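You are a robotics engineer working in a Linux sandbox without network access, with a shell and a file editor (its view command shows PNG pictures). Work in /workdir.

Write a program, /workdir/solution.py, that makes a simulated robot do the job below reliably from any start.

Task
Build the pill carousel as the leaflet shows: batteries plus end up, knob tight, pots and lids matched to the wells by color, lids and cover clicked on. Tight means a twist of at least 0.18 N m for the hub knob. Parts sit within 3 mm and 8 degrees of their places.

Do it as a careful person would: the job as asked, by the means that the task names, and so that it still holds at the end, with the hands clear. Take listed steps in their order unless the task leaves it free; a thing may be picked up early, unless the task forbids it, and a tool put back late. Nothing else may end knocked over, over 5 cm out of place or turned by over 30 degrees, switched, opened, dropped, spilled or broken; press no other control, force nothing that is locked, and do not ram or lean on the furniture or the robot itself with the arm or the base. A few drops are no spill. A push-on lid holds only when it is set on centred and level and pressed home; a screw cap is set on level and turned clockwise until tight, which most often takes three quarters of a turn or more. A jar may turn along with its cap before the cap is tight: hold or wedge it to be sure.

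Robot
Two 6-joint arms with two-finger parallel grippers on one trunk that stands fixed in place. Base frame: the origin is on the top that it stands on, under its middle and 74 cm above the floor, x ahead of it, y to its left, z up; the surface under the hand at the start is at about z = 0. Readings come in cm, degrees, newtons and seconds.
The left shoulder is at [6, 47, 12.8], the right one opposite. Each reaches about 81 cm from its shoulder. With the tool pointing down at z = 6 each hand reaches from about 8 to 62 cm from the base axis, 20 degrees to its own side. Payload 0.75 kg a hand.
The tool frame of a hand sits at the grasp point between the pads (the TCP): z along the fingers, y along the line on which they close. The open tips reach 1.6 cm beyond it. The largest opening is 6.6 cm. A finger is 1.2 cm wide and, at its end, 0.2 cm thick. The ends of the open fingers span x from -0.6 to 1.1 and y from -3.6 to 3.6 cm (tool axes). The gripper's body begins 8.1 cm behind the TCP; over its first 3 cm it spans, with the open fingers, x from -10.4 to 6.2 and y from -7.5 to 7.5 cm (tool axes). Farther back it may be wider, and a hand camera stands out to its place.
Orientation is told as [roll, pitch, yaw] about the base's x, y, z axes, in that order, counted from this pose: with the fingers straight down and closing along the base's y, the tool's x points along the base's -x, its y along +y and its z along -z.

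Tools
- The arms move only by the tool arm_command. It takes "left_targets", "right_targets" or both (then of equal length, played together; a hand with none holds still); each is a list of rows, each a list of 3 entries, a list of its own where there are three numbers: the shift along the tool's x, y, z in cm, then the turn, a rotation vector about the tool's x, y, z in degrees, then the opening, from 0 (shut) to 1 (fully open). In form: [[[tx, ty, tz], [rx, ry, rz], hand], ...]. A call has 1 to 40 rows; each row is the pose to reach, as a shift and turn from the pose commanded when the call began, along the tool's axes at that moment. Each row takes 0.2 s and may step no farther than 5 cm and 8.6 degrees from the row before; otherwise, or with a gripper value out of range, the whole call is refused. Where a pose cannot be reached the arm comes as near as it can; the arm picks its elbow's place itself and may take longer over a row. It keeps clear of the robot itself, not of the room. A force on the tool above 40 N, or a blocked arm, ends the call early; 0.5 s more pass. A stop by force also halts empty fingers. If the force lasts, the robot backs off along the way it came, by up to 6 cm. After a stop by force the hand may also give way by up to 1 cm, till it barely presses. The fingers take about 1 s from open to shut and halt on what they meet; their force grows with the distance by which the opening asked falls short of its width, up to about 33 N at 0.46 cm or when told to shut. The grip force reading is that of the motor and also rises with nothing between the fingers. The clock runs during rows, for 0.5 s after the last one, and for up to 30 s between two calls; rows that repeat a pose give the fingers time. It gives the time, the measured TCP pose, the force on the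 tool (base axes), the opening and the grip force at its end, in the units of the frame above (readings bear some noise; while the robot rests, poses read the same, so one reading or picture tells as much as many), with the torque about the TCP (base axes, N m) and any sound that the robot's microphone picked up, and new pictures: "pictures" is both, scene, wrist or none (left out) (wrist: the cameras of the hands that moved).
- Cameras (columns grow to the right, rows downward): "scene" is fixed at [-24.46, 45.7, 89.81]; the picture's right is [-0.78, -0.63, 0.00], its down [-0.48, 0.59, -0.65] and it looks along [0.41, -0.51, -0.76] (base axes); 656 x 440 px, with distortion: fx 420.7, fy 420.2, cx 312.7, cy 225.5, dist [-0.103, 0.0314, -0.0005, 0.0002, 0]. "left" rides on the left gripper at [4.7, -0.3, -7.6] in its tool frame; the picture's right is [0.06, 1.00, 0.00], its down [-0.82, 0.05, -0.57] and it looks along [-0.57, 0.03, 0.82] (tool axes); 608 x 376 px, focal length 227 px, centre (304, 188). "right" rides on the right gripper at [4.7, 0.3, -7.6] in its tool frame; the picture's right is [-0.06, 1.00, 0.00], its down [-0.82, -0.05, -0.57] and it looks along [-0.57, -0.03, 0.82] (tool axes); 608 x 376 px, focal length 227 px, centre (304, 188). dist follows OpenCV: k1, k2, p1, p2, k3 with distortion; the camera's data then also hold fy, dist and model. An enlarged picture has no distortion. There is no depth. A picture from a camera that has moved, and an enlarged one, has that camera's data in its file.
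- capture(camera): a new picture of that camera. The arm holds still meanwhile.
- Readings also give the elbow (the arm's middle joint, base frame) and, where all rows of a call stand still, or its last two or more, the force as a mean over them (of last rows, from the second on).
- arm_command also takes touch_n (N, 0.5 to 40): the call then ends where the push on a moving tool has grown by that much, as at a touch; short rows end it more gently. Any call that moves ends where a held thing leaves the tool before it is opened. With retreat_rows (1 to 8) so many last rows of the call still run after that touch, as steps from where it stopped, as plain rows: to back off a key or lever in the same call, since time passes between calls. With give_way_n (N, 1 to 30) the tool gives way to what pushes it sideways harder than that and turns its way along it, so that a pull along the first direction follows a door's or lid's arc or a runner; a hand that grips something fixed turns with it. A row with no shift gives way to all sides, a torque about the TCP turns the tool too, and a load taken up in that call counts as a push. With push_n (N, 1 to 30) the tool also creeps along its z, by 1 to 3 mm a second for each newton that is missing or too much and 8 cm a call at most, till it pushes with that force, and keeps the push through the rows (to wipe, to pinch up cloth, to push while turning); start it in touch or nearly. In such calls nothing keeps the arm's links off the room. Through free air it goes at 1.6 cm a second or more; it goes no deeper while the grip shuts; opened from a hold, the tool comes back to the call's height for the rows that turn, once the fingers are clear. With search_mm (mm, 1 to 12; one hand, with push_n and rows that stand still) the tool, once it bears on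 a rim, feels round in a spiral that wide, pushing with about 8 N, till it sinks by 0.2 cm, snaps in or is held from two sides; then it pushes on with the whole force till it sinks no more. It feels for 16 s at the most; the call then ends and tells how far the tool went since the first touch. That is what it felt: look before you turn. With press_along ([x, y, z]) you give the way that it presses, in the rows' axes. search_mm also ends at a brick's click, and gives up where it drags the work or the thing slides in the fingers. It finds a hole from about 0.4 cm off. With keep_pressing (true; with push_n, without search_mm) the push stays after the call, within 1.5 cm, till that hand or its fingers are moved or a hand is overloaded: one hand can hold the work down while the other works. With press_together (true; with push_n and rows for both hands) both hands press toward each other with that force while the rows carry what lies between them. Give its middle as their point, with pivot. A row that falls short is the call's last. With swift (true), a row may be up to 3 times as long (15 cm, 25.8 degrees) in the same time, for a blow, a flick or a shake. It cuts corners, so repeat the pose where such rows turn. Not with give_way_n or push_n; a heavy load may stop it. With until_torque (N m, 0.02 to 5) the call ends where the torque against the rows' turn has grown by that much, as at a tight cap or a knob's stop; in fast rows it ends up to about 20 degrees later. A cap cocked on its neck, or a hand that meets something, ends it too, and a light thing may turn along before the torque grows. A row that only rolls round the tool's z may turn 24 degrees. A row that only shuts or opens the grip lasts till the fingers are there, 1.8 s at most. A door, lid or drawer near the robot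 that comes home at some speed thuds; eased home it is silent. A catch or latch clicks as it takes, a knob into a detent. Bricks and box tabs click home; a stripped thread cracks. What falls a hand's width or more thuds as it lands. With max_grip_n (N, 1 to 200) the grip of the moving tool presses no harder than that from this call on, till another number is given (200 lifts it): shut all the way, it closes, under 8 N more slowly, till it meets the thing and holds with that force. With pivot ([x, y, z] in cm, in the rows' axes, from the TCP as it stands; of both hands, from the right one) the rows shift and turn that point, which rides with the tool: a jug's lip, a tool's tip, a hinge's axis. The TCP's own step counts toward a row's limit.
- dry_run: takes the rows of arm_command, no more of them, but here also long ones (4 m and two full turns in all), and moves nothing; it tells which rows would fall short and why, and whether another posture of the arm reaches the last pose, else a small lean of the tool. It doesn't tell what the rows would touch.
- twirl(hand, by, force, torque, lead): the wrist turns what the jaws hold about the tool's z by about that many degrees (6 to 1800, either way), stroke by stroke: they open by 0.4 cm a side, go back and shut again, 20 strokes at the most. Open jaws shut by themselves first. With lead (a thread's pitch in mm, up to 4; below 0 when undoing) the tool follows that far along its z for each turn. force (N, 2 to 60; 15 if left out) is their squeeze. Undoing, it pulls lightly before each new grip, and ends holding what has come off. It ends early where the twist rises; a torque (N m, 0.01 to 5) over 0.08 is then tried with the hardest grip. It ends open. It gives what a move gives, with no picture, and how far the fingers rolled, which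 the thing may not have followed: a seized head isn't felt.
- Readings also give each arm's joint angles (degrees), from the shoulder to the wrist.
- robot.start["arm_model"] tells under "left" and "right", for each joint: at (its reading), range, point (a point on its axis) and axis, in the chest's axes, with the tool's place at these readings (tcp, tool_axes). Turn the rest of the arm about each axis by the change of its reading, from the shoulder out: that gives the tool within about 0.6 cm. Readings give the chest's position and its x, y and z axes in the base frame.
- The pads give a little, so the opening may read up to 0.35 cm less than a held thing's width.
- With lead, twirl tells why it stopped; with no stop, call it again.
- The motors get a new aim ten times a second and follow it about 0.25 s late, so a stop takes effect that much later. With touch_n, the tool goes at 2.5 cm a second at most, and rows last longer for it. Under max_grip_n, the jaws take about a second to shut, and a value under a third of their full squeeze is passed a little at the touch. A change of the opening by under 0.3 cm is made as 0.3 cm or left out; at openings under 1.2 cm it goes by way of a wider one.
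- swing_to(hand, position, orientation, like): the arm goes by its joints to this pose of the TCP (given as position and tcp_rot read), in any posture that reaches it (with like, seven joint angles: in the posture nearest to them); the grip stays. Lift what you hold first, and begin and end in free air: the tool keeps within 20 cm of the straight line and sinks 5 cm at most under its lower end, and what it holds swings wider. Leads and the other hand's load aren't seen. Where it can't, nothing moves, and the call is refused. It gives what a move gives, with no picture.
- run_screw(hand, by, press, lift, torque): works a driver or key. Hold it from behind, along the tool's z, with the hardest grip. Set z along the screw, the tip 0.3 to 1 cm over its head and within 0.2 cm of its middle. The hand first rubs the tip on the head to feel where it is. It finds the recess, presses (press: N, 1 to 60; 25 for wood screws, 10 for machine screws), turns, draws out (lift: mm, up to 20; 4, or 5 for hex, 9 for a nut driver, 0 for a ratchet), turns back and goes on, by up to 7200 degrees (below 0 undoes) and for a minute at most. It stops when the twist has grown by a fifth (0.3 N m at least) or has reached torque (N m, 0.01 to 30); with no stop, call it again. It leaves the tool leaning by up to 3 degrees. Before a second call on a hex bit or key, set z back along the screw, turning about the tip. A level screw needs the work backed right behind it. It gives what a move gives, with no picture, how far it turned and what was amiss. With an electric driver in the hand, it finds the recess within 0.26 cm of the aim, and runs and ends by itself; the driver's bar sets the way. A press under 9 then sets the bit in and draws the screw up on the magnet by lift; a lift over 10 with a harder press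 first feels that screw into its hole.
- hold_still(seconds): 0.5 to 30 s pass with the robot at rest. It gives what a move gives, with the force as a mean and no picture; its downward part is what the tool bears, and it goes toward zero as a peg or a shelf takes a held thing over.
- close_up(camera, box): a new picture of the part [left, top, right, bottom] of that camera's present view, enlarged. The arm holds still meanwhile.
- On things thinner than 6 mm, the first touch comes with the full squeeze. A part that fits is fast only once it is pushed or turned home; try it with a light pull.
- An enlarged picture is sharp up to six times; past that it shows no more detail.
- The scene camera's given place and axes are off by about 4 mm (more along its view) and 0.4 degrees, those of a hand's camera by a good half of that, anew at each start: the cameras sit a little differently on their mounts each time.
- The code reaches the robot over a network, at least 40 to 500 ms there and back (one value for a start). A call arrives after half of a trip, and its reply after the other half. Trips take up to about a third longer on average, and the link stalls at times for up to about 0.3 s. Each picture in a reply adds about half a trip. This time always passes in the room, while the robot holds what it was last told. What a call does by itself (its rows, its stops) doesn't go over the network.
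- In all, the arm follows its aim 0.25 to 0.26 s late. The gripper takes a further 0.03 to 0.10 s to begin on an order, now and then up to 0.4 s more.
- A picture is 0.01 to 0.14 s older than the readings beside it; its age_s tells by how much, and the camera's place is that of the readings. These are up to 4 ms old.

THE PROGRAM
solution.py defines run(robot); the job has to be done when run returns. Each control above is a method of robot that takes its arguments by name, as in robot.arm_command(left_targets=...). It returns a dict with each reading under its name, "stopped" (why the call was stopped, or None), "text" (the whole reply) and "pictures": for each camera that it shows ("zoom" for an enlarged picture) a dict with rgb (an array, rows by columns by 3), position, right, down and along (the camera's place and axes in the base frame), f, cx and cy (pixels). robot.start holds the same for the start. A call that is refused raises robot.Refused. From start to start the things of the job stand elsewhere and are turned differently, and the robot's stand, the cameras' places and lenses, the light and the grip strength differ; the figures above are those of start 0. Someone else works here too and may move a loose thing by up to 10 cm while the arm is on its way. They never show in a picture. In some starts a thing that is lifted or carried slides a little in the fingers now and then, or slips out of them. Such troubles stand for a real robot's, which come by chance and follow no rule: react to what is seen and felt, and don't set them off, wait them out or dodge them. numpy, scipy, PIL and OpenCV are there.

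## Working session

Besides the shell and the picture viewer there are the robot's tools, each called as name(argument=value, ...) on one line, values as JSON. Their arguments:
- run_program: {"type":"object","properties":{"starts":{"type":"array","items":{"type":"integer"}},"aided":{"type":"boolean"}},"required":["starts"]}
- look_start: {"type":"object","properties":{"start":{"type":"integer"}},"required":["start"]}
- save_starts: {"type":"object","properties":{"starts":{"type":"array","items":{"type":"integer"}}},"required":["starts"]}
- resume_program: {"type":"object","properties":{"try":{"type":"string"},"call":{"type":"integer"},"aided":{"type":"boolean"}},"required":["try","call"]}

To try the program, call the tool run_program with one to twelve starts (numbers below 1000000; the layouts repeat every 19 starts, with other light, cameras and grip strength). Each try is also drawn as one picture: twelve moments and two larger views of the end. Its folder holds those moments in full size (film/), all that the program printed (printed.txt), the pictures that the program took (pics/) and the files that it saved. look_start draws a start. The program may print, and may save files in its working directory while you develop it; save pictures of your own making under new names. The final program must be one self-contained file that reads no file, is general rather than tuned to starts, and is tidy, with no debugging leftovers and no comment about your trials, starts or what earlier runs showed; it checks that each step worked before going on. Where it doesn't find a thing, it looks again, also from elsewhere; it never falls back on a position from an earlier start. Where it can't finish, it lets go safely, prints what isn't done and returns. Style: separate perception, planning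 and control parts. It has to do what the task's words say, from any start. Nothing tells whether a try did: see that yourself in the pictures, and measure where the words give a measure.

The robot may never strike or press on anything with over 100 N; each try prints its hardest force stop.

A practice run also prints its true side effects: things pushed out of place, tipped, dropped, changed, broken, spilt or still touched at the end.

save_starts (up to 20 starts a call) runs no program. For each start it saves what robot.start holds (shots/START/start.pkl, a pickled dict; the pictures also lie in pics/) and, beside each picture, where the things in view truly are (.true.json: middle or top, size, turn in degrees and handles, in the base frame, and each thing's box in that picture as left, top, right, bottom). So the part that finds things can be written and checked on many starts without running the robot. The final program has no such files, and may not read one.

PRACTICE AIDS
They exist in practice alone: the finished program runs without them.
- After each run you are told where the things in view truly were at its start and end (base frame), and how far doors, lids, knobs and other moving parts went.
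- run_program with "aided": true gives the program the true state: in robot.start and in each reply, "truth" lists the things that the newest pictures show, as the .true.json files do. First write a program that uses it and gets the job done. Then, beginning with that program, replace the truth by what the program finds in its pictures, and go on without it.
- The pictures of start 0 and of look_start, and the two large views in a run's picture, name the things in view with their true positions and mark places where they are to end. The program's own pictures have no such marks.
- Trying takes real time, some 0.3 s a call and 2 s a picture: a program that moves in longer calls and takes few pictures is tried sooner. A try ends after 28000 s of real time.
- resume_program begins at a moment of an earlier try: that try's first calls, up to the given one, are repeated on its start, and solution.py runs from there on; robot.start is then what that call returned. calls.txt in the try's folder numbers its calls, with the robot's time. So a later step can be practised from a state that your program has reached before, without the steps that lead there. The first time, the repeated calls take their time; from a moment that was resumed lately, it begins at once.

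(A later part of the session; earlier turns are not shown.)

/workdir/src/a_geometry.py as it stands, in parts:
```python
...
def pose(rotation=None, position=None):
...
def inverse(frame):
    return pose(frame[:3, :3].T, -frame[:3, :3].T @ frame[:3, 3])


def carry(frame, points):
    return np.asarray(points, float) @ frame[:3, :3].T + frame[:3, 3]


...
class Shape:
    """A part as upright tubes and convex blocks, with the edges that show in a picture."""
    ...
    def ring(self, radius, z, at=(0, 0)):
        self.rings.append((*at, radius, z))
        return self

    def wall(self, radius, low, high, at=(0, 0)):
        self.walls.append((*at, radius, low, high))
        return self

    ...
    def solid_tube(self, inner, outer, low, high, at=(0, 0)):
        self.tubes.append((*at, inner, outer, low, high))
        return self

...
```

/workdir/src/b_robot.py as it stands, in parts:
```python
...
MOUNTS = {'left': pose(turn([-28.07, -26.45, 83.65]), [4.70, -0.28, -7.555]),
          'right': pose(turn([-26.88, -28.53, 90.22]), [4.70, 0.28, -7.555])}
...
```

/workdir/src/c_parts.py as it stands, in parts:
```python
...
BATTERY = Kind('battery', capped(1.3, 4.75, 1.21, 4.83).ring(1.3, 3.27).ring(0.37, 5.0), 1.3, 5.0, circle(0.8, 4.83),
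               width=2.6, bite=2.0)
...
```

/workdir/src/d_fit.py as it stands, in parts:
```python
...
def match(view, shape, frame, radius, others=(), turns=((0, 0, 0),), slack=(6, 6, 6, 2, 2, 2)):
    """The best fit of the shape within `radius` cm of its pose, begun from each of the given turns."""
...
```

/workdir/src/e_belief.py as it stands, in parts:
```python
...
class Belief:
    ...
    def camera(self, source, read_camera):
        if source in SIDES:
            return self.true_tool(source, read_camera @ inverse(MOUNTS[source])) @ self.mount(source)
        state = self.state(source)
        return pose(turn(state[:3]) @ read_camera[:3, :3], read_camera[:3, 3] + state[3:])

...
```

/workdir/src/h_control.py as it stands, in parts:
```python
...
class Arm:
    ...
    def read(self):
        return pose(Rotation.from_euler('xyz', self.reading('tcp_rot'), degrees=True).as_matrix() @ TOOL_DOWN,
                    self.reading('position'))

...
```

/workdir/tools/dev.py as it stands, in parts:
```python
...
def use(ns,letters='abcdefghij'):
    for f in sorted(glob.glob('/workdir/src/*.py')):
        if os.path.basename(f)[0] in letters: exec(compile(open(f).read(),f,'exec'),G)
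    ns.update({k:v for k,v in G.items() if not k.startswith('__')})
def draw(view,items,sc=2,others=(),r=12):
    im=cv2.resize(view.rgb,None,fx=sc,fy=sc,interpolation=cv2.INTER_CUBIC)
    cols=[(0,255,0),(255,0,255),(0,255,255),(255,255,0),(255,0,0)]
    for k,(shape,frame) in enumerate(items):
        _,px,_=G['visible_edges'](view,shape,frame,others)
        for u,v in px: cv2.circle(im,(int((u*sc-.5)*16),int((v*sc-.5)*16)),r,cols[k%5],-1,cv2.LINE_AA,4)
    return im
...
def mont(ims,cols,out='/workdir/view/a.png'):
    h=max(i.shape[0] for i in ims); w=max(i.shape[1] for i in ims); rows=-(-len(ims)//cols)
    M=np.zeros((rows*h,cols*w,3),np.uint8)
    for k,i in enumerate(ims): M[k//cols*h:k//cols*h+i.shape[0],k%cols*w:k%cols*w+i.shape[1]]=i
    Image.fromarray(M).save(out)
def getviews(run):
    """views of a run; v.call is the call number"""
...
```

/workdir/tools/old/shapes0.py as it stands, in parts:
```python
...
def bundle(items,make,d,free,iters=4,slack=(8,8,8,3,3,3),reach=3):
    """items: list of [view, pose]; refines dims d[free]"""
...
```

View /workdir/view/a.png

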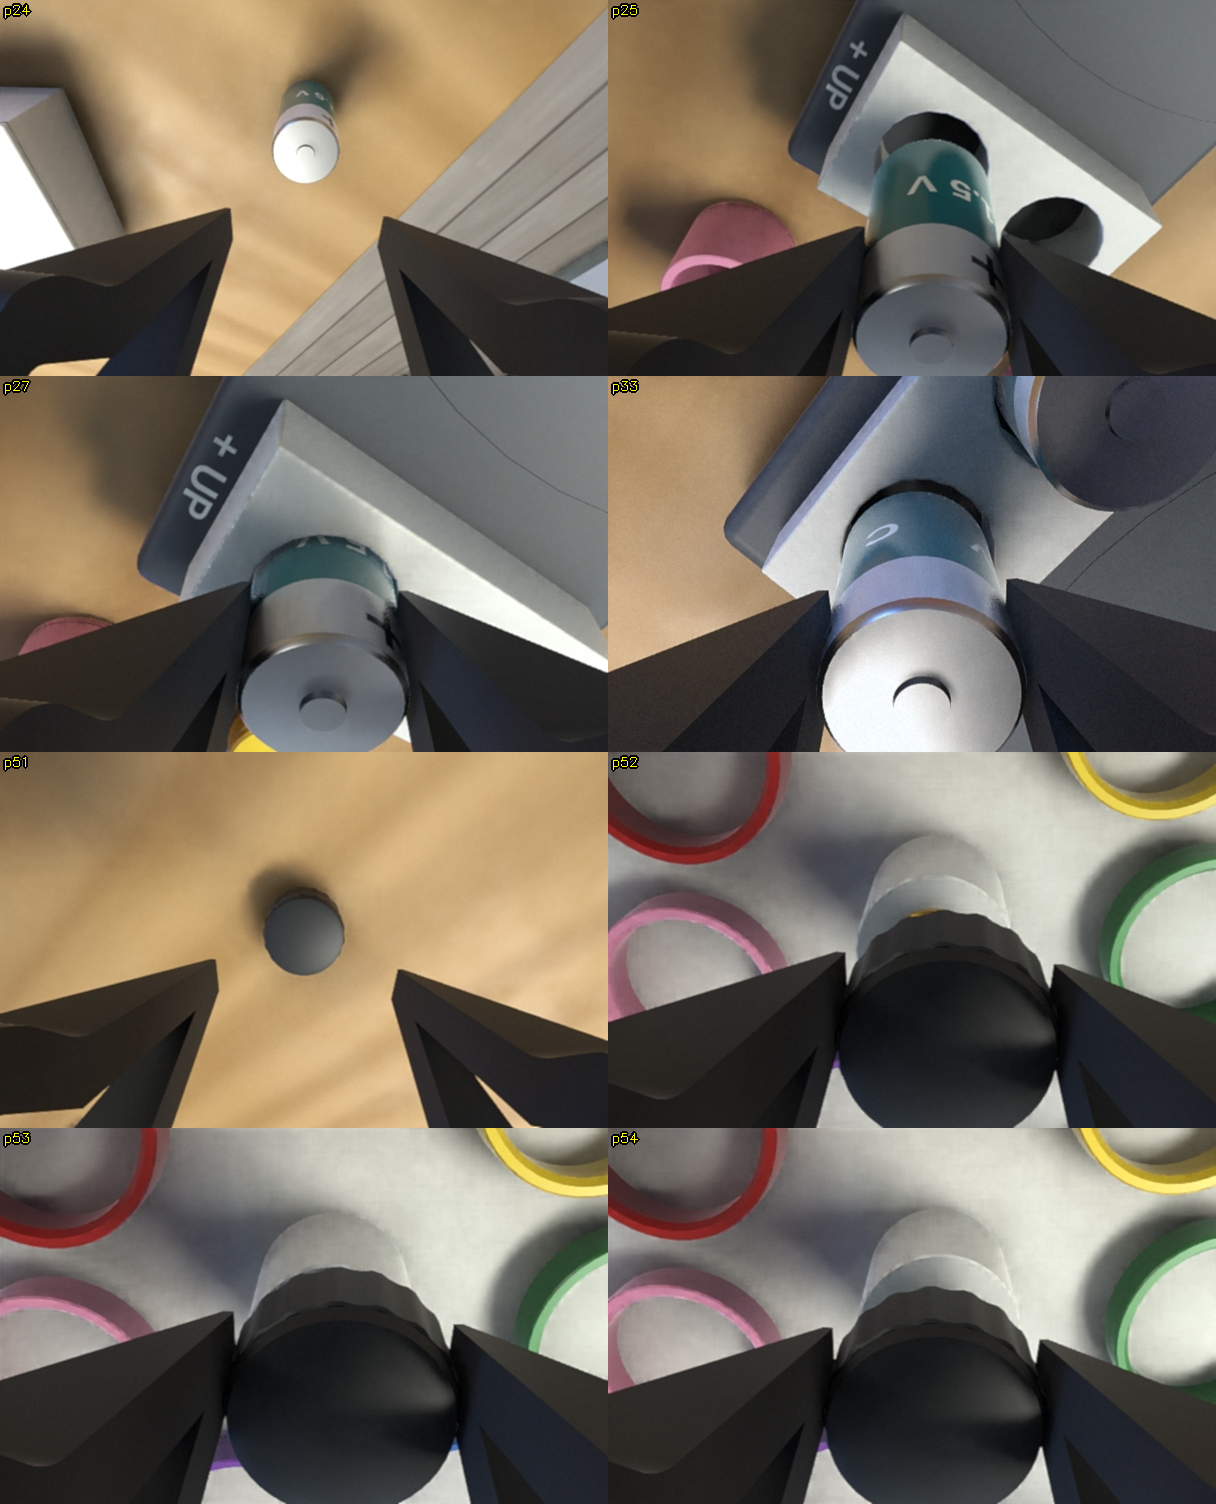

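```bash
cd /workdir && ls tools tools/old; sed -n 1,80p tools/old/shapes0.py | cut -c1-220; cat tools/k1.py | head -30
```

```text
tools:
build.py
cover.py
d1.py
d2.py
d3.py
dev.py
harness.py
k1.py
knoblog.py
lags.py
mont.py
old
pics.py
px.py
s2.py
s3.py
sysid.py

tools/old:
cams14.pkl
dev0.py
fingers.py
obs14.pkl
shapes0.py
t1.py
t2.py
t3.py
t4.py
t5.py
t6.py
t7.py
t8.py
def fingers(gap):
    s=Shape()
    wedge=np.array([[0.9,0,1.95],[-0.2,0,1.95],[0.9,.3,1.95],[-0.2,.3,1.95],[1.9,.3,-3],[1.9,2.6,-3],[-3.7,.7,-5.1],[-3.7,2.6,-5.1],[0,.7,-6],[1.9,2.6,-6]])
    car=np.array([[x,y,z] for x,z in [(1.8,-2.9),(2.9,-3.6),(3.4,-5),(3,-6.2),(-3.7,-6.2),(-3.7,-5.1)] for y in (0.7,4.4)])
    for side in (-1,1):
        for h in (wedge,car): s.solid_hull((h+[0,gap/2,0])*[1,side,1])
    return s
WHEEL=dict(R=9.8,t=.4,rc=6.4,ri=2.0,ro=2.25,h=1.6,hi=.95,ho=1.6,H=3.6)
def wheel(d):
    s=Shape().solid_tube(d['hi'],d['R'],0,d['t']).ring(d['R'],d['t']).tube(d['hi'],d['ho'],d['t'],d['H'])
    for k in range(7):
        a=np.radians(-90-k*360/7); at=(d['rc']*np.cos(a),d['rc']*np.sin(a))
        s.tube(d['ri'],d['ro'],d['t'],d['h'],at).ring(d['ri'],d['t'],at)
    return s
def rpy(r): return Rotation.from_euler('xyz',r,degrees=True).as_matrix()@TOOL_DOWN
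def getviews(run):
    L=pickle.load(open(run+'/log.pkl','rb')); files=sorted(glob.glob(run+'/pics/*.png'))[3:]; out=[]; last=L[0][2]
    for name,k,r in L[1:]:
        if 'left_position' in r: last=r
        for cam in r['pictures']:
            f=files.pop(0); h=k.get('camera',cam)
            v=View(loadpic(f)); v.name=f.split('/')[-1][:-4]; v.hand=h
            if h!='scene':
                v.tool=pose(rpy(last[h+'_tcp_rot']),last[h+'_position']); v.q=np.array(last[h+'_joint angles']); v.gap=last[h+'_finger_gap']
                v.blockers=[(fingers(v.gap),v.tool)]
            out.append(v)
    return out
def locate(v,shape,T,rad=2.5,slack=(8,8,8,3,3,3),rolls=(0,),others=()):
    c=[]
    for roll in rolls:
        c+=sweep(v,shape,pose(turn([0,0,roll])@T[:3,:3],T[:3,3]),rad,others)
    c.sort(key=lambda x:-x[0])
    fits=[refine(v,shape,refine(v,shape,f,slack,others,reach=3*s+2).pose,slack,others,reach=3) for sc,f,s in c[:3]]
    return max(fits,key=lambda f:f.support)
def bundle(items,make,d,free,iters=4,slack=(8,8,8,3,3,3),reach=3):
    """items: list of [view, pose]; refines dims d[free]"""
    d=dict(d)
    for it in range(iters):
        S=make(d); H=np.zeros((len(free),)*2); g=np.zeros(len(free)); sup=[]
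        for item in items:
            v=item[0]; f=refine(v,S,item[1],slack,reach=reach); T=item[1]=f.pose; sup.append(f.support)
            eye=carry(inverse(T),v.eye); step=3*v.pixel_size(T[:3,3])
            loc,al=S.edges(eye,step); keep=~S.hides(loc,eye)&v.shows(carry(T,loc))
            P=carry(T,loc[keep]); px=v.project(P); t=unit(v.project(carry(T,loc[keep]+.01*al[keep]))-px); n=np.c_[-t[:,1],t[:,0]]
            off,w=edge_candidates(v,px,n,4); wd=2.0 if it<iters-2 else .9
            lk=w*np.exp(-.5*(off/wd)**2); tot=lk.sum(1); miss=(lk*off).sum(1)/np.maximum(tot,1e-9); tr=w.max(1)*tot/(tot+.15)
            pull=np.stack([((v.project(P+1e-3*a)-px)*n).sum(1) for a in np.eye(3)],1)/1e-3
            Jp=np.c_[np.radians(np.cross(P-T[:3,3],pull)),pull]; Jd=[]
            for k in free:
                e=dict(d); e[k]+=1e-6; l2,_=make(e).edges(eye,step)
                Jd.append(((v.project(carry(T,l2[keep]))-px)*n).sum(1)/1e-6 if len(l2)==len(loc) else 0*miss)
            Jd=np.array(Jd).T; A=Jp.T@(Jp*tr[:,None])+np.diag(1/np.square(slack)); B=Jp.T@(Jd*tr[:,None])
            H+=Jd.T@(Jd*tr[:,None])-B.T@np.linalg.solve(A,B); g+=Jd.T@(tr*miss)-B.T@np.linalg.solve(A,Jp.T@(tr*miss))
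        H+=np.eye(len(free))*4
        s=np.linalg.solve(H,g)
        for k,x in zip(free,s): d[k]+=x
    sd=np.sqrt(np.diag(np.linalg.inv(H)))*.5
    print('support',np.array(sup)); print(' '.join(f'{k}={d[k]:.3f}({e:.3f})' for k,e in zip(free,sd)))
    return d
BASE=dict(R=10.4,Rb=10.2,zb=1.8,zt=2.0,hx0=12.0,hx1=16.0,hy=4.0,hz=4.2,bx=14.0,by=1.95,br=1.4,pr=.4,pz=6.8,pz0=6.0,dx0=-3.6,dx1=0.9,dy0=-12.9,dy1=-11.1,px=16.6,py=5.0,tx=4.4,ty=-13.4)
def base(d):
    s=Shape().solid_tube(0,d['R'],0,d['zb']).solid_tube(0,d['Rb'],0,d['zt']).ring(d['R'],d['zb']).ring(d['Rb'],d['zt']).ring(d['R'],0)
    s.solid_box([8,-d['py'],0],[d['px'],d['py'],d['zt']]).solid_box([-d['tx'],d['ty'],0],[d['tx'],-8,d['zt']])
    s.box([d['hx0'],-d['hy'],d['zt']],[d['hx1'],d['hy'],d['hz']])
    for y in(-1,1): s.ring(d['br'],d['hz'],(d['bx'],y*d['by']))
    s.solid_tube(0,d['pr'],d['zt'],d['pz']).wall(d['pr'],d['zt'],d['pz']).ring(d['pr'],d['zt'])
    for y in(d['dy0'],d['dy1']): s.line([d['dx0']+.3,y,d['zt']],[d['dx1']-.3,y,d['zt']])
    for x in(d['dx0'],d['dx1']): s.line([x,d['dy0']+.3,d['zt']],[x,d['dy1']-.3,d['zt']])
    return s
def basepose(c,yaw): return standing(c[0],c[1],0,yaw)@standing(-3.1,1.5)
def Rx(a): return turn([a,0,0])
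def Ry(a): return turn([0,a,0])
def Rz(a): return turn([0,0,a])
def fk(q,side,links=False):
    """q: six angles; side +1 left"""
    S=np.array([6,47*side,12.8]); R=Rz(-side*q[0]); ax=[(-side*UP,S)]
    ax.append((R[:,1],S)); R=R@Ry(q[1]); E=S+R@[6,0,30]
    ax.append((R[:,1],E)); R=R@Ry(q[2]-90); W=E+R@[30,0,0]
    ax.append((-side*R[:,0],W)); R=R@Rx(-side*q[3])
    ax.append((R[:,1],W)); R=R@Ry(q[4])
from dev import *
use(globals(),'abcdef')
ims=[]
for run in sys.argv[1:]:
  for v in getviews('/workdir/runs/'+run)[-3:]:
    w=match(v,WHEEL.shape,standing(31.3,8.8,2.4,-90),3,turns=[(0,0,a) for a in(-6,-3,0,3,6)])
    k=match(v,KNOB.shape,w.pose@standing(0,0,4.0),0.6,slack=(1,1,1,1,1,1))
    print(run,v.name,w.support,k.support,(inverse(w.pose)@k.pose)[:3,3])
    c=v.project(k.pose[:3,3]).astype(int); im=cv2.convertScaleAbs(v.rgb[max(c[1]-110,0):c[1]+120,max(c[0]-110,0):c[0]+110],alpha=1.6); ims.append(cv2.resize(im,None,fx=1.4,fy=1.4,interpolation=cv2.INTER_CUBIC))
mont(ims,5)
```

```bash
cd /workdir && sed -n '/^def bundle/,/^    return d/p' tools/old/shapes0.py > tools/bundle.py && cat > tools/s4.py <<'E'
from dev import *
use(globals(),'abcdefghi')
exec(open('/workdir/tools/bundle.py').read())
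import re
def inhand(run,word,maxn=99,skip=()):
    V=getviews('/workdir/runs/'+run); out=[]
    for l in open(f'/workdir/runs/{run}/notes.txt'):
        m=re.match(r'\[\d+ p(\d+).*in hand '+word+r' sup ([\d.]+) \d+ pos \[(.*?)\]',l)
        if m and float(m[2])>0.47:
            v=V[int(m[1])-1]; tool=v.camera@inverse(MOUNTS[v.source]); p=np.array(m[3].split(),float)
            out.append([v,pose(None,carry(tool,p))])
    return out[:maxn]
if __name__=='__main__':
    items=inhand('015_start6','battery')[:4]+inhand('015_start2','battery')[:6:2]+inhand('015_start14','battery')[:6:2]
    for it in items: it[1]=match(it[0],BATTERY.shape,it[1],0.5,slack=(5,5,5,1,1,1)).pose
    def bat(d):
        s=Shape().solid_tube(0,d['r'],0,d['zs']).solid_tube(0,d['rt'],0,d['zt']).wall(d['r'],0.1,d['zs']).ring(d['rb'],0).ring(d['rt'],d['zt']).ring(d['r'],d['zb']).ring(d['r'],d['zs'])
        return s.solid_tube(0,d['rn'],0,d['zn']).ring(d['rn'],d['zn'])
    d=dict(r=1.3,rb=1.3,zs=4.68,rt=1.21,zt=4.83,zb=3.27,rn=.37,zn=5.0)
    d=bundle(items,bat,d,['zs','rt','zt','zb','rn','zn'],iters=6)
    ims=[draw(v,[(bat(d),T)],1) for v,T in items[:8]]
    mont(ims,3)
E
cd tools && python s4.py
```

```text
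support [0.58 0.5  0.65 0.65 0.6  0.61 0.6  0.65 0.67 0.65]
zs=4.687(0.006) rt=1.219(0.000) zt=4.837(0.006) zb=3.283(0.005) rn=0.340(0.001) zn=4.974(0.007)
```

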